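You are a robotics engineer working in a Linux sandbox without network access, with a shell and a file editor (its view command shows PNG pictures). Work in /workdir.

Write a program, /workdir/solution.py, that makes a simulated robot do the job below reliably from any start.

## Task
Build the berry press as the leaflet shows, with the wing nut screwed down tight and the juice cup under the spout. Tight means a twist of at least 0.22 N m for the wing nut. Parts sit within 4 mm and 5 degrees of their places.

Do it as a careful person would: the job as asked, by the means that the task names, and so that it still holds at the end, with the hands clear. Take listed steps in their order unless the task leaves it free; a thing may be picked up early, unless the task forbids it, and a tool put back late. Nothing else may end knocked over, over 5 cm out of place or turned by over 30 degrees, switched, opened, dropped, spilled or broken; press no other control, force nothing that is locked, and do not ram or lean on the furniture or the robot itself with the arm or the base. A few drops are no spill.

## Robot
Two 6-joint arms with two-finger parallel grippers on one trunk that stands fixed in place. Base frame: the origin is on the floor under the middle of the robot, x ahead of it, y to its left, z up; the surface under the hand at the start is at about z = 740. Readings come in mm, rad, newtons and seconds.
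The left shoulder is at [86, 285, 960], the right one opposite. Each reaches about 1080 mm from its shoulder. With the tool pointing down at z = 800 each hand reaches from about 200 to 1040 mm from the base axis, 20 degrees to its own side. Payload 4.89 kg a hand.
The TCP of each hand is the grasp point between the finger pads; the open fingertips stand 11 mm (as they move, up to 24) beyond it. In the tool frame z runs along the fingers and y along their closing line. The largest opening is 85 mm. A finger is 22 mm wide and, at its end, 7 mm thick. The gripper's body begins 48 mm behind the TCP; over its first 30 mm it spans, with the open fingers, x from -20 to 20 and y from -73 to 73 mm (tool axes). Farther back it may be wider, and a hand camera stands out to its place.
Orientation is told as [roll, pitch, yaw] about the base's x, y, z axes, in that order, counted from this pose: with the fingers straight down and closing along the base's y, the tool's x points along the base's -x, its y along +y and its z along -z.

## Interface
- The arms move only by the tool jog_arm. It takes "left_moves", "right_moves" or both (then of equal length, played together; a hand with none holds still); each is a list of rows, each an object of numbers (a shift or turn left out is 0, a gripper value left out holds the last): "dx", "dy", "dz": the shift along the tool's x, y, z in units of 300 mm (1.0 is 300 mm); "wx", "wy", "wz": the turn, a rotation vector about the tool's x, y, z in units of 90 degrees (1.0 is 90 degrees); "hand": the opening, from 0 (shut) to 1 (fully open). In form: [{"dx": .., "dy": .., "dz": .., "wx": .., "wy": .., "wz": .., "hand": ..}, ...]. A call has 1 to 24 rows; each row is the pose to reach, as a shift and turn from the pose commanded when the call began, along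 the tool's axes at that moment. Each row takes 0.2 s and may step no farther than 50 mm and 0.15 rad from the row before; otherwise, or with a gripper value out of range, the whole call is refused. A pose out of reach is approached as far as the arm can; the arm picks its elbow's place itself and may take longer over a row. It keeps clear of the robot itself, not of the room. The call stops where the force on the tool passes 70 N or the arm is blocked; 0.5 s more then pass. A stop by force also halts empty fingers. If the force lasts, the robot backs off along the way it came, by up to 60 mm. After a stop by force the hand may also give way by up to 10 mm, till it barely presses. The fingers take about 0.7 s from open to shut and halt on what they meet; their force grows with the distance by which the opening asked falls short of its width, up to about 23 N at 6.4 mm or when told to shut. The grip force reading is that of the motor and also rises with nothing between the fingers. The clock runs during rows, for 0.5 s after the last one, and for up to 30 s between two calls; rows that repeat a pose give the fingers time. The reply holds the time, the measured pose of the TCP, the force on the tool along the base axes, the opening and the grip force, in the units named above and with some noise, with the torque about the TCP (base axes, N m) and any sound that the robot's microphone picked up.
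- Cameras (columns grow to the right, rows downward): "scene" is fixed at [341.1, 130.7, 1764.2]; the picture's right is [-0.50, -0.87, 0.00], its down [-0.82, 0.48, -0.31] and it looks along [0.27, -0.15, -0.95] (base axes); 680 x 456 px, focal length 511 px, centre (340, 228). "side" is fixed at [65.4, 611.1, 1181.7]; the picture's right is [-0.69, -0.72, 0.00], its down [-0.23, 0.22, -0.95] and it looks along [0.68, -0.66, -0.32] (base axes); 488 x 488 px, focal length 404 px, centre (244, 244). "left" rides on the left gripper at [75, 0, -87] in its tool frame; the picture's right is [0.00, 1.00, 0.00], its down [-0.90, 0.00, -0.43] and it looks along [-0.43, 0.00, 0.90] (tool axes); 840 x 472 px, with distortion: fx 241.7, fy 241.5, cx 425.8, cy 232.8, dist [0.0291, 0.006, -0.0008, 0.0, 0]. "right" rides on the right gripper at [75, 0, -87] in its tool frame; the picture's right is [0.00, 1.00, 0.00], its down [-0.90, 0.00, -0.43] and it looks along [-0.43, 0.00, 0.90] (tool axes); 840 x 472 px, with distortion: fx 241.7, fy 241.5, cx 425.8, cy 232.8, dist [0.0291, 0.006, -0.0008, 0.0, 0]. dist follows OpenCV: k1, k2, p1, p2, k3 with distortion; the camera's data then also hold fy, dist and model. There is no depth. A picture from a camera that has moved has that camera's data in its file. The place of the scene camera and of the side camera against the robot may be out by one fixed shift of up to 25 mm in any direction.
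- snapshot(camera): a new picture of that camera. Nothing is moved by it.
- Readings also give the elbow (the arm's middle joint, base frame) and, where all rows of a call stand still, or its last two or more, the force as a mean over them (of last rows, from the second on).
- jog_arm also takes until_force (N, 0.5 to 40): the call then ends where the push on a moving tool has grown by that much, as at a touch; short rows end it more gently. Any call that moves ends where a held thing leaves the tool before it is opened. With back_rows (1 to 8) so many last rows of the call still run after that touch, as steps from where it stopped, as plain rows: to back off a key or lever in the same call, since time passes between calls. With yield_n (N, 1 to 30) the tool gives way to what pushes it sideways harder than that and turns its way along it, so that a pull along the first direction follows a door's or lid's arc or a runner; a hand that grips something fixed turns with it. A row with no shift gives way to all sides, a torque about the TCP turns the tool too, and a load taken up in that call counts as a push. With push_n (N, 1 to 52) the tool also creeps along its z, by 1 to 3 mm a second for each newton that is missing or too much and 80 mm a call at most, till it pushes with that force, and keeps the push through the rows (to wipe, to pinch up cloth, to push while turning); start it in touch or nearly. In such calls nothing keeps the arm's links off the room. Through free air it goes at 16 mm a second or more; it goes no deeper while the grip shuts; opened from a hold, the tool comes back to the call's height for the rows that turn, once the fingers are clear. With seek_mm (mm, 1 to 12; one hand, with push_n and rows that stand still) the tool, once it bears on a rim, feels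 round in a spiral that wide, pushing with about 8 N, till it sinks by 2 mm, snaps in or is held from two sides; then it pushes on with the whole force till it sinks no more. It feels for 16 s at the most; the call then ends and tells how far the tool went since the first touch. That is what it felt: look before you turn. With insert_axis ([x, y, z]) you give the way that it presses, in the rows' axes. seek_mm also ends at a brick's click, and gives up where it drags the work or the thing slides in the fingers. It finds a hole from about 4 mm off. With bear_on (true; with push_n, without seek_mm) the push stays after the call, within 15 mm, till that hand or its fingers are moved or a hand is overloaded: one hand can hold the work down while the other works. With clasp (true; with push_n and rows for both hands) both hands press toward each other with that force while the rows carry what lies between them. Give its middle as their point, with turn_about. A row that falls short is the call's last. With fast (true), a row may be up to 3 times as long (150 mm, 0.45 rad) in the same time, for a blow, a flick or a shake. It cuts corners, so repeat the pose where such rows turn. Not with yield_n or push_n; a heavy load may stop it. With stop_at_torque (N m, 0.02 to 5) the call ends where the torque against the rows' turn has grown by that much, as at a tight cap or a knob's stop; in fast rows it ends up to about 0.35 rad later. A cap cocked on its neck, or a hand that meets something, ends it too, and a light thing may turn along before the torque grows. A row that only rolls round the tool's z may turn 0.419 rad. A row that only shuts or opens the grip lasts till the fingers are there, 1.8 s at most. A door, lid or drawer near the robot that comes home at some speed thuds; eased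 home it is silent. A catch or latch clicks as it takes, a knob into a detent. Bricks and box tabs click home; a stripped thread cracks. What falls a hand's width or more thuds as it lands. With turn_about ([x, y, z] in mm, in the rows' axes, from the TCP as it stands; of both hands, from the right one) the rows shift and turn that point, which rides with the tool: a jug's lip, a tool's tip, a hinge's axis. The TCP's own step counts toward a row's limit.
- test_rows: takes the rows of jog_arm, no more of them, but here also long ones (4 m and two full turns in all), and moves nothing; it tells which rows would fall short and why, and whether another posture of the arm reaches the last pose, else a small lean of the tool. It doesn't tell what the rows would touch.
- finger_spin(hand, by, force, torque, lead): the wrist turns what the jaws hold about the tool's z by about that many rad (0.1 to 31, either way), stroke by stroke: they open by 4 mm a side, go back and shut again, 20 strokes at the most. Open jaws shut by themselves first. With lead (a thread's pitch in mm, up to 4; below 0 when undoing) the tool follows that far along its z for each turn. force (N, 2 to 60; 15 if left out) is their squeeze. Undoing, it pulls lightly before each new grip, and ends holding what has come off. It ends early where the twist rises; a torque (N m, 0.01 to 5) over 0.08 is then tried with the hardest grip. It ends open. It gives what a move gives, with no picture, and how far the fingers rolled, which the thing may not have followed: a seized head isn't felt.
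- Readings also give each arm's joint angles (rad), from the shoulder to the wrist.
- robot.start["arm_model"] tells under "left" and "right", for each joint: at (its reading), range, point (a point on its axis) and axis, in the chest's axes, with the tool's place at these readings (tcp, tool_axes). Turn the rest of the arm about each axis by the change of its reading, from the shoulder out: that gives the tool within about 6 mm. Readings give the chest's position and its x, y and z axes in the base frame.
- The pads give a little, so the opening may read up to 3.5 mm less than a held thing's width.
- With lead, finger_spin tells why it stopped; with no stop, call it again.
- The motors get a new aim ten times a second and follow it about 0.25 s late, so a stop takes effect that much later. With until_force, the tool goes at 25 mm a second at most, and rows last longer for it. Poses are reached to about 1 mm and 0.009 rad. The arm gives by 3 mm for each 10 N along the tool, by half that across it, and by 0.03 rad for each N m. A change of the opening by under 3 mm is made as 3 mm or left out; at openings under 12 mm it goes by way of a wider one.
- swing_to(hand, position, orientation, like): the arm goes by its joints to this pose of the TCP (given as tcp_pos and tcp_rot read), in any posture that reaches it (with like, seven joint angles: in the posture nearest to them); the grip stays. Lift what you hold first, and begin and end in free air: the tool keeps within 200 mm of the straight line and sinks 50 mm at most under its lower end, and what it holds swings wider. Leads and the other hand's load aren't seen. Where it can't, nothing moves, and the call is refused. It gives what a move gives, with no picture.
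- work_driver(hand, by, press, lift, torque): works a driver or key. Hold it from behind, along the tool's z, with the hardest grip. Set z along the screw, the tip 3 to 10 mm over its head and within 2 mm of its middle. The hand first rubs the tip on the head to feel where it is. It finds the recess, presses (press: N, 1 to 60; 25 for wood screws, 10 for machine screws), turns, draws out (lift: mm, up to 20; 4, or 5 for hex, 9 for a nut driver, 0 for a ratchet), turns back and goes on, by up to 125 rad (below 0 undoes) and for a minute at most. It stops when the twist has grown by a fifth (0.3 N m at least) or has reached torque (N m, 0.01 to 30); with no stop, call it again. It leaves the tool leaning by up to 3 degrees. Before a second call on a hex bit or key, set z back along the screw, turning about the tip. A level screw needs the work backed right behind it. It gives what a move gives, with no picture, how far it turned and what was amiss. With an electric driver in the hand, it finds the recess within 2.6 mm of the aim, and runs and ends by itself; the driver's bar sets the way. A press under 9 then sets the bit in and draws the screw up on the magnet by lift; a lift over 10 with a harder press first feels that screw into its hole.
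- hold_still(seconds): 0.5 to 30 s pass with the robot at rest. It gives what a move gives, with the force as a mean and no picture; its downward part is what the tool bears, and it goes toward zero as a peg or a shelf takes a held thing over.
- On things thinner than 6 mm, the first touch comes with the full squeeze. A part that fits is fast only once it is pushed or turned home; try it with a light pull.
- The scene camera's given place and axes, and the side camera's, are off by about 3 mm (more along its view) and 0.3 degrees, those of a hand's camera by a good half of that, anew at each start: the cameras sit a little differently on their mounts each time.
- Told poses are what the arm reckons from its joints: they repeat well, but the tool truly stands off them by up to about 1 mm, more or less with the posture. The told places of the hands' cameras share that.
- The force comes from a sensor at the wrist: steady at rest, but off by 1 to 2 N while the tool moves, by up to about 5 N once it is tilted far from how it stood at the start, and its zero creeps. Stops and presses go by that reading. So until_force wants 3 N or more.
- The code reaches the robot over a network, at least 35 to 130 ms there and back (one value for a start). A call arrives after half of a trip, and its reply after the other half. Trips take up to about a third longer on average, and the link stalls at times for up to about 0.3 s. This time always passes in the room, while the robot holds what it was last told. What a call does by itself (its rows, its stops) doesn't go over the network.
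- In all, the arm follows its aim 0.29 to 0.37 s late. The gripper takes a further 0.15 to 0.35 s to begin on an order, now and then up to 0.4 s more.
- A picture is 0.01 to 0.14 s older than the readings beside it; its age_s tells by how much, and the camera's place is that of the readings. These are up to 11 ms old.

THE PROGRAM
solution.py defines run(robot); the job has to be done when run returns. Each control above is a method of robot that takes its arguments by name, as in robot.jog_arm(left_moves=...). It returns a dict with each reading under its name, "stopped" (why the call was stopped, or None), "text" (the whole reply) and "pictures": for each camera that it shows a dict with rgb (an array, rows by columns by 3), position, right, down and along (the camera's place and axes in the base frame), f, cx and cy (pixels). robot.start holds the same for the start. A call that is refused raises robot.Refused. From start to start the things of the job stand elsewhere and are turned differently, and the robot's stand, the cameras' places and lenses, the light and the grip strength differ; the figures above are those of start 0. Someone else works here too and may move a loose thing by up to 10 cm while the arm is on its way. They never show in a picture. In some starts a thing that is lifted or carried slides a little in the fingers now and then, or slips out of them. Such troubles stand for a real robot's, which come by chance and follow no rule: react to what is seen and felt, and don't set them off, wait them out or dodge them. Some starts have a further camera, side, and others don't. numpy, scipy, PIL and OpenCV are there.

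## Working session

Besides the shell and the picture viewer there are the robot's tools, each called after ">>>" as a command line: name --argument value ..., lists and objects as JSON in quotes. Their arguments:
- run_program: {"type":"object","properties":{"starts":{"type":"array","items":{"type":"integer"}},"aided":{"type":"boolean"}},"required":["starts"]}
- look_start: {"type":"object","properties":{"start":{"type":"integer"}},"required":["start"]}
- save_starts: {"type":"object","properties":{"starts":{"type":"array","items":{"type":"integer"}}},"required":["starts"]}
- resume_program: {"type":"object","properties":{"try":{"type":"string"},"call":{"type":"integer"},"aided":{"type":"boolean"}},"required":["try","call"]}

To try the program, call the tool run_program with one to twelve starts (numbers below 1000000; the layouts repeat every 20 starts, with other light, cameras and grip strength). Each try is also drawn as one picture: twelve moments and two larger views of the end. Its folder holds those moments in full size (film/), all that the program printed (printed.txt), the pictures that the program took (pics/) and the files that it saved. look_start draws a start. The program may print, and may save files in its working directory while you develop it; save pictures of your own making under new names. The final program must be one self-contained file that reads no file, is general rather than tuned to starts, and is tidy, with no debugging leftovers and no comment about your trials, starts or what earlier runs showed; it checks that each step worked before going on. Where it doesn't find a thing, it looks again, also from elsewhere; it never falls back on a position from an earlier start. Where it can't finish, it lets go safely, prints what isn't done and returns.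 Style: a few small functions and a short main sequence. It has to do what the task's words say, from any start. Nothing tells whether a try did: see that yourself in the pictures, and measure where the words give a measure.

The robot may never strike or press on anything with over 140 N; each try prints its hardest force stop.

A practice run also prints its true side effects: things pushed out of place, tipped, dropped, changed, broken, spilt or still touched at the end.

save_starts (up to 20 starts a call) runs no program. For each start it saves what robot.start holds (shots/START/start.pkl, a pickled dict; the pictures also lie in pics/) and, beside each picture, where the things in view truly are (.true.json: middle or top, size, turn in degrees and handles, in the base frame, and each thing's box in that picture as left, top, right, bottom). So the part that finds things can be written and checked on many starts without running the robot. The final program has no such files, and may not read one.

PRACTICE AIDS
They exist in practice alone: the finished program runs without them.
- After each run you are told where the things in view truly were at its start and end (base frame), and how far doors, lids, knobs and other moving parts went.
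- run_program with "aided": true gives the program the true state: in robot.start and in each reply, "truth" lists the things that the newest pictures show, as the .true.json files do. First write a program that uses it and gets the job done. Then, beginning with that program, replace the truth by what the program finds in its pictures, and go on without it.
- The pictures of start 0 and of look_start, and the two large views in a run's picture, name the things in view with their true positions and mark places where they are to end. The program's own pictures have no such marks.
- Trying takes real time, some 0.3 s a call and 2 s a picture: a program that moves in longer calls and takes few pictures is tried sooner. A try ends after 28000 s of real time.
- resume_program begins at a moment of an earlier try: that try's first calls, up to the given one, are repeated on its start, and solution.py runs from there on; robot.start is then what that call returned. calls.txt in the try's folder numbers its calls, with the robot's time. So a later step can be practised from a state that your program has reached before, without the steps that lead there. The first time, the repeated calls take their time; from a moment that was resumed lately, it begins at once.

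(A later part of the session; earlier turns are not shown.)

```bash
cd /workdir && ls && cat build.sh && wc -l src/*.py && cat src/a_head.py
```

```text
body.py
build.sh
left0.pkl
lib0.py
lib1.py
lib2.py
lib3.py
meas.py
pics
right0.pkl
runs
shots
solution.py
src
src_017
start0
t1.py
t2.py
t_dims.py
t_lib.py
t_mock.py
t_parts.py
tr.py
truth.py
v
vt.py
x_drop.py
x_exp.py
x_feed.py
#!/bin/bash
# build.sh [final] : concatenates the sources into solution.py
cd /workdir; cat src/[a-f]_*.py > solution.py
[ "$1" = final ] || cat src/z_dev.py >> solution.py
[ -n "$2" ] && cat $2 >> solution.py
python3 -c "import solution" && wc -l solution.py
  361 src/a_head.py
  107 src/b_find.py
  137 src/c_arm.py
  527 src/d_job.py
   68 src/z_dev.py
 1200 total
"""Builds the berry press: board, staves, hoop, spacers, washer, wing nut and cup.

Things are found by fitting their outlines to the edges in the hand cameras' pictures.
Lengths are in mm and angles in rad. A pose is a 4x4 matrix in the base frame; a thing's
origin is the middle of its underside, and the x axis of the press runs along its spout.
"""
from collections import namedtuple
from itertools import product

import cv2
import numpy as np
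from numpy.linalg import inv, norm
from scipy.spatial.transform import Rotation

TABLE, TRAY = 740.0, 752.0
UP = np.array([0.0, 0.0, 1.0])

# rings: (radius, height) of the round edges seen from above; foot: radius of the underside;
# width: what the jaws close on; clear: how far above the underside the fingertips stay.
Kind = namedtuple("Kind", "name radius height rings foot width clear")
BOARD = Kind("pressing board", 49, 34, ((21.2, 34), (6.7, 34), (48.5, 13.8)), 48.8, 44, 18)
HOOP = Kind("hoop", 68, 19, ((67.5, 18.7), (54.9, 18.7)), 67.6, 13, 7)
SPACER = Kind("spacer", 24, 28, ((23.6, 28), (8.9, 28), (6.9, 25.8)), 24.0, 47, 5)
WASHER = Kind("washer", 19, 10, ((18.5, 9.7), (8.1, 9.7)), 19.2, 37, 1.5)
NUT = Kind("wing nut", 36, 29, ((12.5, 20), (8.0, 20)), 13.0, 25, 3)
CUP = Kind("cup", 28, 42, ((27.1, 42.4), (24.4, 42.4)), 25.5, 53, 14)
KINDS = (BOARD, HOOP, SPACER, WASHER, NUT, CUP)

# The press, with heights above the table.
FLOOR, ROD_TOP, STAVE_TOP, TONGUE = 84, 236, 172, 5
POCKET_RADIUS, CUP_DISTANCE = 55.8, 136.3
STAVE = np.array([22.0, 10.0, 110.0])
SOCKETS = [(x, y) for y in (-67.5, -22.5, 22.5, 67.5) for x in (-75, 0, 75)]
SEAT_HOOP, SEAT_NUT = 156, 212

CLEAR = 1030  # height of the TCP at which the fingers pass over the finished press
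LOWEST = 933  # height of the TCP at which the palm still clears the rod
PITCHES = (0, 0.14, 0.28, 0.42)  # leaning the hand back adds reach
TIGHT = 0.32  # N m
ATTEMPTS = 5


class Trouble(Exception):
    """A step went wrong in a way that another attempt may mend."""


# ---------------------------------------------------------------- geometry

def frame(at=(0, 0, 0), turn=(0, 0, 0)):
    pose = np.eye(4)
    pose[:3, :3], pose[:3, 3] = Rotation.from_rotvec(turn).as_matrix(), at
    return pose


def upright(at, yaw=0.0):
    return frame(at, yaw * UP)


def apply(pose, points):
    return np.asarray(points, float) @ pose[:3, :3].T + pose[:3, 3]


def shifted(pose, by):
    return frame(by) @ pose


def nudged(pose, step):
    """The pose shifted by step[:3] and turned about its own origin by step[3:]."""
    return frame(pose[:3, 3] + step[:3], step[3:]) @ shifted(pose, -pose[:3, 3])


def yaw_of(pose):
    return np.arctan2(pose[1, 0], pose[0, 0])


def tilt_of(pose):
    """The level rotation vector that takes the vertical into the pose's z axis."""
    axis = np.cross(UP, pose[:3, 2])
    return axis * np.arctan2(norm(axis), pose[2, 2]) / max(norm(axis), 1e-9)


def angle_of(pose):
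    return Rotation.from_matrix(pose[:3, :3]).magnitude()


def apart(a, b):
    return norm(a[:2, 3] - b[:2, 3])


def wrap(angle, period=2 * np.pi):
    return (angle + period / 2) % period - period / 2


# ---------------------------------------------------------------- outlines
# An outline is an (n, 2, 3) array of short strokes along a thing's edges. A shape is a
# function that gives the outline seen from an eye, both in the thing's own frame.

def arc(radius, z, count, middle=0.0, half=np.pi):
    angle = middle + half * (2 * (np.arange(count) + 0.5) / count - 1)[:, None] + [0, 0.01]
    return np.stack([radius * np.cos(angle), radius * np.sin(angle), np.full_like(angle, z)], -1)


def line(a, b, count):
    along = ((np.arange(count) + 1) / (count + 1))[:, None] + [0, 0.01]
    return np.array(a) + along[..., None] * np.subtract(b, a)


def rectangle(x, y, z, x_count, y_count):
    return np.vstack([line((-x, s * y, z), (x, s * y, z), x_count) for s in (-1, 1)]
                     + [line((s * x, -y, z), (s * x, y, z), y_count) for s in (-1, 1)])


def cylinder(radius, low, high):
    return np.vstack([arc(radius, z, 20)[:, 0] for z in (low, high)])


def hoop_pieces(z):
    return [np.vstack([arc(r, z + rise, 3, k * np.pi / 6, 0.42)[:, 0] for r in (54, 69) for rise in (0, HOOP.height)])
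            for k in range(12)]


def box(size):
    return np.array(list(product((-0.5, 0.5), (-0.5, 0.5), (0, 1)))) * size


def ring_outline(kind):
    return np.vstack([arc(radius, z, int(14 + radius / 2)) for radius, z in kind.rings])


def wing_outline(eye_x):
    ridge = [line((13, y, 18.5), (30, y, 28), 4) for y in (-2.8, 2.8)] + [line((30, y, 28), (36, y, 24), 1) for y in (-2.8, 2.8)]
    end = 10 if eye_x > 36 else 24
    return np.vstack(ridge + [line((35.7, -3, end), (35.7, 3, end), 2)])


def part_shape(kind):
    def shape(eye):
        parts = [ring_outline(kind)]
        spread = np.hypot(*eye[:2])
        if spread > kind.foot + 0.2 * eye[2]:
            half = 0.75 * np.arccos(kind.foot / spread)
            parts.append(arc(kind.foot, 0.3, 10, np.arctan2(eye[1], eye[0]), half))
        if kind is NUT:
            parts += [wing_outline(-eye[0]) * (-1, 1, 1), wing_outline(eye[0])]
        return np.vstack(parts)
    return shape


def press_shape(eye):
    sector = np.vstack([rectangle(5.1, 11.05, FLOOR, 2, 3) + [POCKET_RADIUS, 0, 0],
                        line((69.6, -18.6, FLOOR), (69.6, 18.6, FLOOR), 5)])
    parts = [apply(upright((0, 0, 0), k * np.pi / 6), sector) for k in range(12)]
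    parts += [arc(radius, 75.4, 60, np.pi, np.pi - 0.3) for radius in (91.9, 94.8)]
    parts += [line((100, y, 4.6), (136, y, 4.6), 8) for y in (-34.2, 34.2)]
    return np.vstack(parts + [arc(34.2, 4.6, 24, 0, np.pi / 2) + [136, 0, 0]])


def stave_top():
    return rectangle(10.5, 4.6, STAVE[2] - 0.3, 4, 2)


def stave_shape(eye):
    corners = [(x, y) for x in (-11, 11) for y in (-5, 5) if eye[0] * x > x * x or eye[1] * y > y * y]
    return np.vstack([stave_top()] + [line((x, y, 80), (x, y, 108), 3) for x, y in corners])


def rack_shape(sockets):
    outline = np.vstack([rectangle(110, 92.4, 0, 30, 30)] + [stave_top() + [x, y, 0] for x, y in sockets])
    return lambda eye: outline


# ---------------------------------------------------------------- pictures

def fingertip(width):
    """How far the fingertips stand beyond the TCP at this opening."""
    return np.sqrt(57.15 ** 2 - (width / 2 - 5.2) ** 2) - 32.4


def sample(image, pixels):
    flat = np.clip(pixels, -9, 2000).astype(np.float32).reshape(-1, pixels.shape[-2], 2)
    values = cv2.remap(image, flat, None, cv2.INTER_LINEAR, borderMode=cv2.BORDER_REPLICATE)
    return values.reshape(pixels.shape[:-1] + image.shape[2:])


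def edge_field(image, grain):
    """Two channels: the cosine and sine of twice the edges' direction, faded where they are faint."""
    gx, gy = (cv2.Sobel(image, cv2.CV_32F, *order, scale=1 / 8) for order in ((1, 0), (0, 1)))
    xx, yy, xy = (gx * gx).sum(2), (gy * gy).sum(2), (gx * gy).sum(2)
    return np.dstack([yy - xx, -2 * xy]) / (xx + yy + np.float32(grain ** 2))[..., None]


def doubled(strokes):
    angle = 2 * np.arctan2(*np.moveaxis(strokes[..., 1, :2] - strokes[..., 0, :2], -1, 0)[::-1])
    return np.stack([np.cos(angle), np.sin(angle)], -1)


class View:
    """A hand camera's picture, with a map of what is hidden in it."""

    def __init__(self, picture, arm):
        self.arm, self.lens, self.tool = arm, picture, arm.pose
        self.image = cv2.GaussianBlur(np.sqrt(picture["rgb"].astype(np.float32) / 255), (0, 0), 0.6)
        self.grain = max(0.015, 2.5 * np.median(norm(np.diff(self.image, axis=0), axis=2)))
        self.field = edge_field(self.image, self.grain)
        axes = np.array([picture["right"], picture["down"], picture["along"]]).T
        self.told = frame(picture["position"], Rotation.from_matrix(axes).as_rotvec())
        self.cover = np.zeros(self.image.shape[:2], np.float32)
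        self.cover[:3] = self.cover[375:] = self.cover[:, :3] = self.cover[:, -3:] = 9999
        half, tip = arm.width / 2, fingertip(arm.width)
        finger = [(x, half + y, z - tip) for x in (-12, 12) for y, z in ((-0.5, -1), (8, -1), (15, 22), (15, 40), (-0.5, 40))]
        links = [(x, half + y, z - tip) for x, y, z in ((8, 3, 42), (8, 29, 49), (-11, 0, 38), (40, 75, 70), (40, 0, 70))]
        for corners, side in product((finger, links), (-1, 1)):
            self.hide(apply(arm.pose, np.multiply(corners, (1, side, 1))), 9999)

    @property
    def camera(self):
        return self.told @ self.arm.mount

    def project(self, points, camera=None):
        local = apply(inv(self.camera if camera is None else camera), points)
        x, y = np.moveaxis(local[..., :2] / np.maximum(local[..., 2:], 1), -1, 0)
        k1, k2, p1, p2, k3 = self.lens["dist"]
        r = x * x + y * y
        gain = 1 + r * (k1 + r * (k2 + r * k3))
        u = x * gain + 2 * p1 * x * y + p2 * (r + 2 * x * x)
        v = y * gain + 2 * p2 * x * y + p1 * (r + 2 * y * y)
        return np.stack([self.lens["f"] * u + self.lens["cx"], self.lens["fy"] * v + self.lens["cy"]], -1)

    def hide(self, corners, below=None):
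        """Marks a convex body as hiding what lies lower than it."""
        mask = np.zeros(self.cover.shape, np.uint8)
        hull = cv2.convexHull(np.clip(self.project(corners), -3000, 3000).round().astype(np.int32))
        cv2.fillConvexPoly(mask, hull, 1)
        below = corners[:, 2].min() + 1 if below is None else below
        self.cover = np.maximum(self.cover, cv2.dilate(mask, None) * np.float32(below))

    def sees(self, points):
        return sample(self.cover, self.project(points)) < points[..., 2]

    def outline(self, shape, pose):
        """The strokes of the shape that are in sight, in its own frame, and their share of all."""
        strokes = shape(apply(inv(pose), self.camera[:3, 3]))
        seen = self.sees(apply(pose, strokes[:, 0]))
        return strokes[seen], seen.mean()

    def contrast(self, strokes):
        """From -1 to 1: how well the picture's edges run along each stroke."""
        pixels = self.project(strokes)
        return (sample(self.field, pixels[..., 0, :]) * doubled(pixels)).sum(-1)

    def colour(self, points):
        return np.median(sample(self.image, self.project(points)), 0) ** 2

    def edges(self, strokes, reach):
        """The strongest edge across each stroke: its pixel, its normal and whether there is one."""
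        start, end = np.moveaxis(self.project(strokes), 1, 0)
        normal = (end - start)[:, ::-1] * [-1, 1] / norm(end - start, axis=1)[:, None]
        offsets = np.arange(-reach - 1, reach + 1.1, 0.25)
        profile = sample(self.image, start[:, None] + offsets[:, None] * normal[:, None])
        slope, offsets = norm(profile[:, 6:] - profile[:, :-6], axis=2) / 1.5, offsets[3:-3]
        peak = (slope[:, 1:-1] >= slope[:, :-2]) & (slope[:, 1:-1] > slope[:, 2:])
        rank = peak * slope[:, 1:-1] * np.exp(-(offsets[1:-1] / reach) ** 2)
        best, rows = rank.argmax(1) + 1, np.arange(len(strokes))
        before, top, after = (slope[rows, best + k] for k in (-1, 0, 1))
        offset = offsets[best] + 0.25 * np.clip((before - after) / (2 * (before - 2 * top + after) - 1e-9), -1, 1)
        return start + offset[:, None] * normal, normal, (rank.max(1) > 0) & (top > 0.7 * self.grain)


class Plan:
    """A view redrawn as seen from straight above, for sliding outlines over an area."""
    STEP, BORDER = 1.4, 106

    def __init__(self, view, middle=None, span=(220, 260)):
        self.view, self.fields = view, {}
        middle = apply(view.tool, (-15, 0, 0)) if middle is None else middle
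        self.x, self.y = (m + self.STEP * np.arange(-int(s / self.STEP) - self.BORDER, int(s / self.STEP) + self.BORDER)
                          for m, s in zip(middle, span))

    def field(self, z):
        if z not in self.fields:
            x, y = np.meshgrid(self.x[::4], self.y[::4])
            coarse = self.view.project(np.dstack([x, y, np.full_like(x, z)])).clip(-99, 2000).astype(np.float32)
            pixels = cv2.warpAffine(coarse, np.diag([4.0, 4, 1])[:2], (len(self.x), len(self.y)))
            field = edge_field(sample(self.view.image, pixels), 1.5 * self.view.grain)
            self.fields[z] = cv2.split(field * (sample(self.view.cover, pixels) < z)[..., None])
        return self.fields[z]

    def search(self, outline, poses, count):
        """The poses, each slid level to where the outline matches best: so many places, best first."""
        b, scores = self.BORDER, []
        for pose in poses:
            strokes = apply(pose, outline)
            score = np.zeros((len(self.y) - 2 * b, len(self.x) - 2 * b), np.float32)
            for (x, y, z), weights in zip(strokes[:, 0], doubled(strokes)):
                column, row = b + round(x / self.STEP), b + round(y / self.STEP)
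                for channel, weight in zip(self.field(2 * round(z / 2)), weights):
                    cv2.scaleAdd(channel[row:row + score.shape[0], column:column + score.shape[1]], weight, score, score)
            scores.append(score)
        best = np.max(scores, 0)
        rows, columns = np.nonzero((best == cv2.dilate(best, np.ones((15, 15)))) & (best > 0.15 * len(outline)))
        peaks = sorted(zip(rows, columns), key=lambda peak: -best[peak])[:count]
        return [shifted(poses[np.argmax([s[r, c] for s in scores])], (self.x[b + c], self.y[b + r], 0)) for r, c in peaks]


# ---------------------------------------------------------------- fitting
# How far a fit may be expected to move a pose: x, y, z and the turns about them.
FLAT = (20, 20, 0, 0, 0, 0.3)
LOOSE = (20, 20, 6, 0.2, 0.2, 0.3)
MOUNT = (2, 2, 2, 0.004, 0.004, 0.004)


def fit(views, shape, pose, spread=FLAT, reaches=(3, 2, 1.5, 1.2), calibrate=False):
    """Draws the shape onto the views' edges; with calibrate, the camera's mount is fitted as well."""
    arm = views[0].arm
    mount, scale = arm.mount, np.r_[spread, np.multiply(MOUNT, calibrate)]
    free = np.flatnonzero(scale)
    state = np.zeros(12)
    for reach in reaches:
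        found = []
        for view in views:
            strokes = view.outline(shape, nudged(pose, state[:6]))[0]
            if len(strokes):
                pixels, normals, real = view.edges(apply(nudged(pose, state[:6]), strokes), reach)
                found.append((view, strokes[real, 0], pixels[real], normals[real]))

        def misses(trial):
            now, sits = nudged(pose, trial[:6]), nudged(mount, trial[6:])
            return np.concatenate([[]] + [((view.project(apply(now, points), view.told @ sits) - pixels) * normals).sum(1)
                                          for view, points, pixels, normals in found])

        for _ in range(3):
            miss = misses(state)
            slopes = np.array([misses(state + 1e-4 * scale * np.eye(12)[k]) - miss for k in free]) / 1e-4
            weighted = slopes / (1 + (miss / (0.3 * reach)) ** 2) / (0.5 * reach) ** 2
            pull = weighted @ miss + state[free] / scale[free]
            state[free] -= scale[free] * np.linalg.solve(weighted @ slopes.T + np.eye(len(free)), pull)
        arm.mount = nudged(mount, state[6:])
    return nudged(pose, state[:6])


def quality(view, shape, pose, least=0.35):
    """The mean contrast along the shape's outline; 0 if too little of it is in sight."""
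    strokes, share = view.outline(shape, pose)
    return view.contrast(apply(pose, strokes)).mean() if share >= least else 0.0


def slide(view, shape, pose, span, axes=np.eye(3)[:2]):
    """The pose shifted along two axes, by up to span, to where the outline matches best."""
    strokes = view.outline(shape, pose)[0]
    if not len(strokes):
        return pose
    shifts = np.array(list(product(np.linspace(-span, span, 17), repeat=2))) @ axes
    scores = view.contrast(apply(pose, strokes) + shifts[:, None, None]).mean(1)
    return shifted(pose, shifts[scores.argmax()])


def spin(view, shape, pose, angles):
    """The pose turned about its z axis by that angle at which the outline matches best."""
    return max((pose @ upright((0, 0, 0), a) for a in angles), key=lambda p: quality(view, shape, p, 0.1))
```

```bash
cd /workdir && cat src/b_find.py src/c_arm.py
```

```text
# ---------------------------------------------------------------- finding things

def best_fit(view, shape, poses, least):
    """The pose at which the shape matches best, or None if none matches well enough."""
    best = max(poses, key=lambda pose: quality(view, shape, pose, 0.15), default=None)
    return best if best is not None and quality(view, shape, best, 0.15) > least else None


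def find_press(view):
    rim = np.vstack([arc(radius, z, 50) for radius, z in ((94.8, 75.4), (91.9, 75.4), (70.6, FLOOR))])
    poses = []
    for guess in Plan(view).search(rim, [frame((0, 0, TABLE))], 3):
        guess = spin(view, press_shape, fit([view], lambda eye: rim, guess), np.arange(0, 2 * np.pi, 0.03))
        poses.append(fit([view], press_shape, guess))
    return best_fit(view, press_shape, poses, 0.5)


def find_rack(view, sockets):
    shape = rack_shape(sockets)
    turns = [upright((0, 0, TRAY), yaw) for yaw in np.arange(-np.pi / 2, np.pi / 2, 0.035)]
    guesses = Plan(view, span=(150, 150)).search(shape(None), turns, 3)
    return best_fit(view, shape, [fit([view], shape, guess) for guess in guesses], 0.45)


def resting_poses(kind):
    """The ways a part may stand: flat on the table or the tray, or tipped over the tray's edge."""
    poses = [frame((0, 0, TABLE)), frame((0, 0, TRAY))]
    for run, way in product((1.25, 1.9), np.arange(8) * np.pi / 4):
        tilt = np.arcsin((TRAY - TABLE) / (run * max(kind.foot, 18)))
        poses.append(frame((0, 0, TABLE + kind.foot * np.sin(tilt)), tilt * np.array([np.cos(way), np.sin(way), 0])))
    return poses


def settle(views, kind, pose):
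    """Fits a loose part, as standing flat unless it is clearly tipped."""
    shape = part_shape(kind)
    if kind is NUT:
        pose = spin(views[-1], shape, pose, np.arange(0, np.pi, 0.08))
    spin_free = (1, 1, 1, 1, 1, kind is NUT)
    tipped = fit(views, shape, pose, np.multiply(LOOSE, spin_free))
    top = apply(tipped, (0, 0, kind.rings[0][1]))
    sight = top - views[-1].camera[:3, 3]
    options = [(tipped, -0.03 if norm(tilt_of(tipped)) > 4 / kind.radius else -0.15)]
    for z in (TABLE, TRAY):
        at = top + sight * (z + kind.rings[0][1] - top[2]) / sight[2]
        options.append((fit(views, shape, upright((*at[:2], z), yaw_of(tipped)), np.multiply(FLAT, spin_free)), 0))
    return max(options, key=lambda option: option[1] + np.mean([quality(v, shape, option[0]) for v in views]))[0]


def likeness(view, kind, pose):
    """How much the picture at this pose looks like the part, by outline and colour; about 0.85 if it is there."""
    (outer, z), (inner, _) = kind.rings[:2]
    red, green, blue = view.colour(apply(pose, arc((outer + inner) / 2, z, 24)[:, 0]))
    score = quality(view, part_shape(kind), pose)
    if kind is NUT:
        ground = view.colour(apply(pose, arc(24, 0, 24)[:, 0]))[1]
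        return score + 0.26 * (green < 0.65 * ground) - 0.3 * (red > 1.3 * green + 0.02)
    if kind in (BOARD, SPACER):
        return score - 0.3 * (red < 1.25 * blue or red > 2.2 * green)
    return score - 0.3 * (red > 1.65 * blue)


def find_parts(view):
    """The loose parts in a view, as (kind, pose); of overlapping finds the large or the better one counts."""
    plan, finds, parts = Plan(view), [], []
    for kind in KINDS:
        for guess in plan.search(ring_outline(kind), resting_poses(kind), 6 if kind is SPACER else 3):
            pose = settle([view], kind, guess)
            finds.append((likeness(view, kind, pose), kind, pose))
    for score, kind, pose in sorted(finds, key=lambda find: -find[0] - (find[1].radius > 40)):
        if score > 0.7 and all(apart(pose, at) > 0.8 * (kind.foot + other.foot) for other, at in parts):
            parts.append((kind, pose))
    return parts


def find_again(views, kind, pose):
    """Fits a part anew where it was seen before; the last of the views is the new one."""
    guesses = Plan(views[-1], pose[:2, 3], (20, 20)).search(ring_outline(kind), resting_poses(kind), 1)
    poses = [settle(views, kind, guess) for guess in [pose] + guesses]
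    pose = max(poses, key=lambda p: sum(quality(view, part_shape(kind), p) for view in views))
    if quality(views[-1], part_shape(kind), pose, 0.2) < 0.48:
        raise Trouble(f"the {kind.name} is no longer where it was seen")
    return pose


def see_stave(view, pose, span, least=0.4):
    """Fits an upright stave near this pose; None if there is none."""
    guess = slide(view, stave_shape, pose, span)
    return best_fit(view, stave_shape, [fit([view], stave_shape, guess, (2, 2, 0, 0, 0, 0.03), (2, 1.5, 1.2))], least)


def see_held_stave(view, pose):
    """How a stave has slid or swung between the pads, by the edges of its two ends."""
    pads = frame((0, 0, STAVE[2] - 8))
    ends = [line((x, -5, z), (x, 5, z), 3) for x, z in ((-11, 0.2), (-10.8, 109.8), (10.8, 109.8))]
    face = [line((-11, -5, z), (-11, 5, z), 1) for z in (5, 9, 13)]
    strokes = apply(inv(pads), np.vstack(ends + face))
    trials = np.array(list(product(np.arange(-2.5, 2.6, 0.5), [0], range(-14, 7), [0], np.arange(-0.13, 0.131, 0.005), [0])))
    moved = strokes + trials[:, None, None, :3] + np.cross(trials[:, None, None, 3:], strokes)
    contrast = view.contrast(apply(pose @ pads, moved))
    scores = contrast[:, :9].mean(1) - 0.3 * contrast[:, 9:].max(1).clip(0)
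    best = trials[np.argmax(scores - abs(trials) @ (0.03, 0, 0.004, 0, 1, 0) - 0.15 * (trials[:, 2] != 0))]
    foot = apply(inv(pads), np.vstack(ends[:1] + [line((-11, y, 0), (-11, y, 60), 4) for y in (-4.9, 4.9)]))
    guess = pose @ pads @ frame(best[:3], best[3:])
    return fit([view], lambda eye: foot, guess, (0, 0, 0, 0.01, 0.01, 0), (1.5, 1.2)) @ inv(pads)


# ---------------------------------------------------------------- the arms

class Arm:
    """One arm. Its pose is the TCP's, with z up the wrist and x away from the camera."""
    STRETCH = 811

    def __init__(self, robot, name):
        self.robot, self.name, self.side = robot, name, 1 if name == "left" else -1
        self.base = np.add(robot.start["chest position"], robot.start["arm_model"][name]["point"][0])
        self.mount = np.eye(4)  # the camera's true pose against its told one
        self.load = np.eye(4)  # the held thing's pose in the hand
        self.origin = None  # the hand's pose where it took that thing; None when it is empty
        self.lost = None  # where a thing last slipped from the fingers
        self.read(robot.start)

    def read(self, reply):
        turn = Rotation.from_euler("xyz", reply[f"{self.name}_tcp_rot"])
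        self.pose = frame(reply[f"{self.name}_tcp_pos"], turn.as_rotvec())
        self.width, self.twist = reply[f"{self.name}_grip_width"], reply[f"{self.name}_ft_torque"][2]

    def look(self):
        return View(self.robot.snapshot(camera=self.name)["pictures"][self.name], self)

    def bearing(self, pose):
        return np.arctan2(pose[1, 3] - self.base[1], pose[0, 3] - self.base[0])

    def stretch(self, pose):
        """The distance from shoulder to wrist at this pose."""
        wrist = apply(pose, (0, 0, 242)) - self.base
        swing = np.arctan2(wrist[1], wrist[0]) + self.side * np.arcsin(134 / norm(wrist[:2]))
        out = np.array([np.cos(swing), np.sin(swing), 0])
        link = np.cross(np.cross(UP, out), pose[:3, 2])
        wrist -= 100 * link / norm(link)
        return np.hypot(wrist @ out, wrist[2])

    def reaches(self, pose):
        return self.stretch(pose) < self.STRETCH - 5 and abs(yaw_of(pose) - self.bearing(pose)) < 2.1

    def leaned(self, pose):
        """The pose, leaned toward the shoulder about the load's origin as far as the reach asks."""
        axis = np.cross(pose[:3, 3] - self.base, UP)
        for angle in np.arange(0, 0.9, 0.01):
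            lean = nudged(pose @ self.load, np.r_[0, 0, 0, angle * axis / norm(axis)]) @ inv(self.load)
            if self.stretch(lean) < self.STRETCH:
                return lean
        raise Trouble(f"the way leads out of the {self.name} arm's reach")

    def jog(self, steps, opening=None, **options):
        """Plays shifts and turns in the hand's frame as rows; tells why it was stopped, if it was."""
        scale = np.array([-300, 300, -300, -np.pi / 2, np.pi / 2, -np.pi / 2])
        grip = {} if opening is None else {"hand": opening / 85}
        rows = [dict(zip(("dx", "dy", "dz", "wx", "wy", "wz"), (step / scale).tolist()), **grip) for step in steps]
        try:
            reply = self.robot.jog_arm(**{f"{self.name}_moves": rows}, **options)
        except self.robot.Refused as refusal:
            raise Trouble(f"a move was refused: {refusal}")
        self.read(reply)
        if self.origin is not None and (self.width < 5 or "left the tool" in (reply["stopped"] or "")):
            self.lost, self.load, self.origin = self.pose @ self.load, np.eye(4), None
            raise Trouble("the part slipped out of the fingers")
        return reply["stopped"]

    def follow(self, poses, opening=None, **options):
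        for first in range(0, len(poses), 20):
            steps = [inv(self.pose) @ pose for pose in poses[first:first + 20]]
            steps = [np.r_[step[:3, 3], Rotation.from_matrix(step[:3, :3]).as_rotvec()] for step in steps]
            stopped = self.jog(steps + steps[-1:], opening, **options)
            if stopped:
                return stopped
        return None

    def coordinates(self, pose):
        """Place, tilt and yaw; the yaw is counted so that it never runs through the wrist's stop."""
        yaw, bearing = yaw_of(frame(turn=-tilt_of(pose)) @ pose), self.bearing(pose)
        return np.r_[pose[:3, 3], tilt_of(pose), bearing + wrap(yaw - bearing)]

    def path(self, goals, pace, ease=0):
        """Poses on the straight ways from goal to goal, at most pace apart, and closer at both ends."""
        knots = np.array([self.coordinates(pose) for pose in [self.pose] + goals])

        def along(share):
            point = np.array([np.interp(share, range(len(knots)), column) for column in knots.T])
            return self.leaned(frame(point[:3], point[3:6]) @ upright((0, 0, 0), point[6]))

        shares = np.linspace(0, len(goals), 12 * len(goals) + 1)
        poses = [self.pose] + [along(share) for share in shares[1:]]
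        hops = [inv(a) @ b for a, b in zip(poses, poses[1:])]
        rows = np.cumsum([0] + [max(norm(hop[:3, 3]) / pace, angle_of(hop) / 0.125, 1e-6) for hop in hops])
        count = int(np.ceil(rows[-1])) + (ease if rows[-1] > 0.3 else 0)
        speed = np.minimum(np.minimum(np.arange(count), np.arange(count)[::-1]) + 0.5, max(ease, 0.5))
        return [along(share) for share in np.interp(np.cumsum(speed) / speed.sum() * rows[-1], rows, shares)]

    def move(self, *goals, opening=None, within=3.0):
        """Moves through free air, gently with a load, and corrects what the load's origin is then off by."""
        poses = self.path(list(goals), 45 if self.origin is None else 26, 2)
        stopped = self.follow(poses, opening)
        for _ in range(3):
            miss = (poses[-1] @ self.load - self.pose @ self.load)[:3, 3]
            if stopped or norm(miss) > 25:
                raise Trouble(f"the {self.name} arm did not get where it was sent: {stopped}")
            if norm(miss) < within:
                return
            stopped = self.follow([shifted(self.pose, miss)])

    def feel(self, goal, force, pace=5):
        """Moves slowly, and stops at a touch of this force; tells whether it touched."""
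        return bool(self.follow(self.path([goal], pace), until_force=force))

    def rise(self, z):
        if z > self.pose[2, 3] + 3:
            self.move(shifted(self.pose, (z - self.pose[2, 3]) * UP))

    def grip(self, opening):
        self.jog([np.zeros(6)], opening)

    def take(self, pose, width):
        """Shuts the jaws on the thing at this pose."""
        self.grip(0)
        if abs(self.width - width) > 4:
            self.grip(min(width + 16, 85))
            raise Trouble(f"the jaws closed to {self.width} mm instead of {width} mm")
        self.load, self.origin = inv(self.pose) @ pose, self.pose

    def release(self, opening):
        self.load, self.origin = np.eye(4), None
        self.grip(opening)

    @property
    def held(self):
        return self.pose @ self.load

    def holding(self, at, yaw, load=None):
        """The hand's pose, headed along yaw, that has the load stand upright at this place."""
        hand = inv(self.load if load is None else load)
        return upright(at, yaw - yaw_of(hand)) @ hand
```

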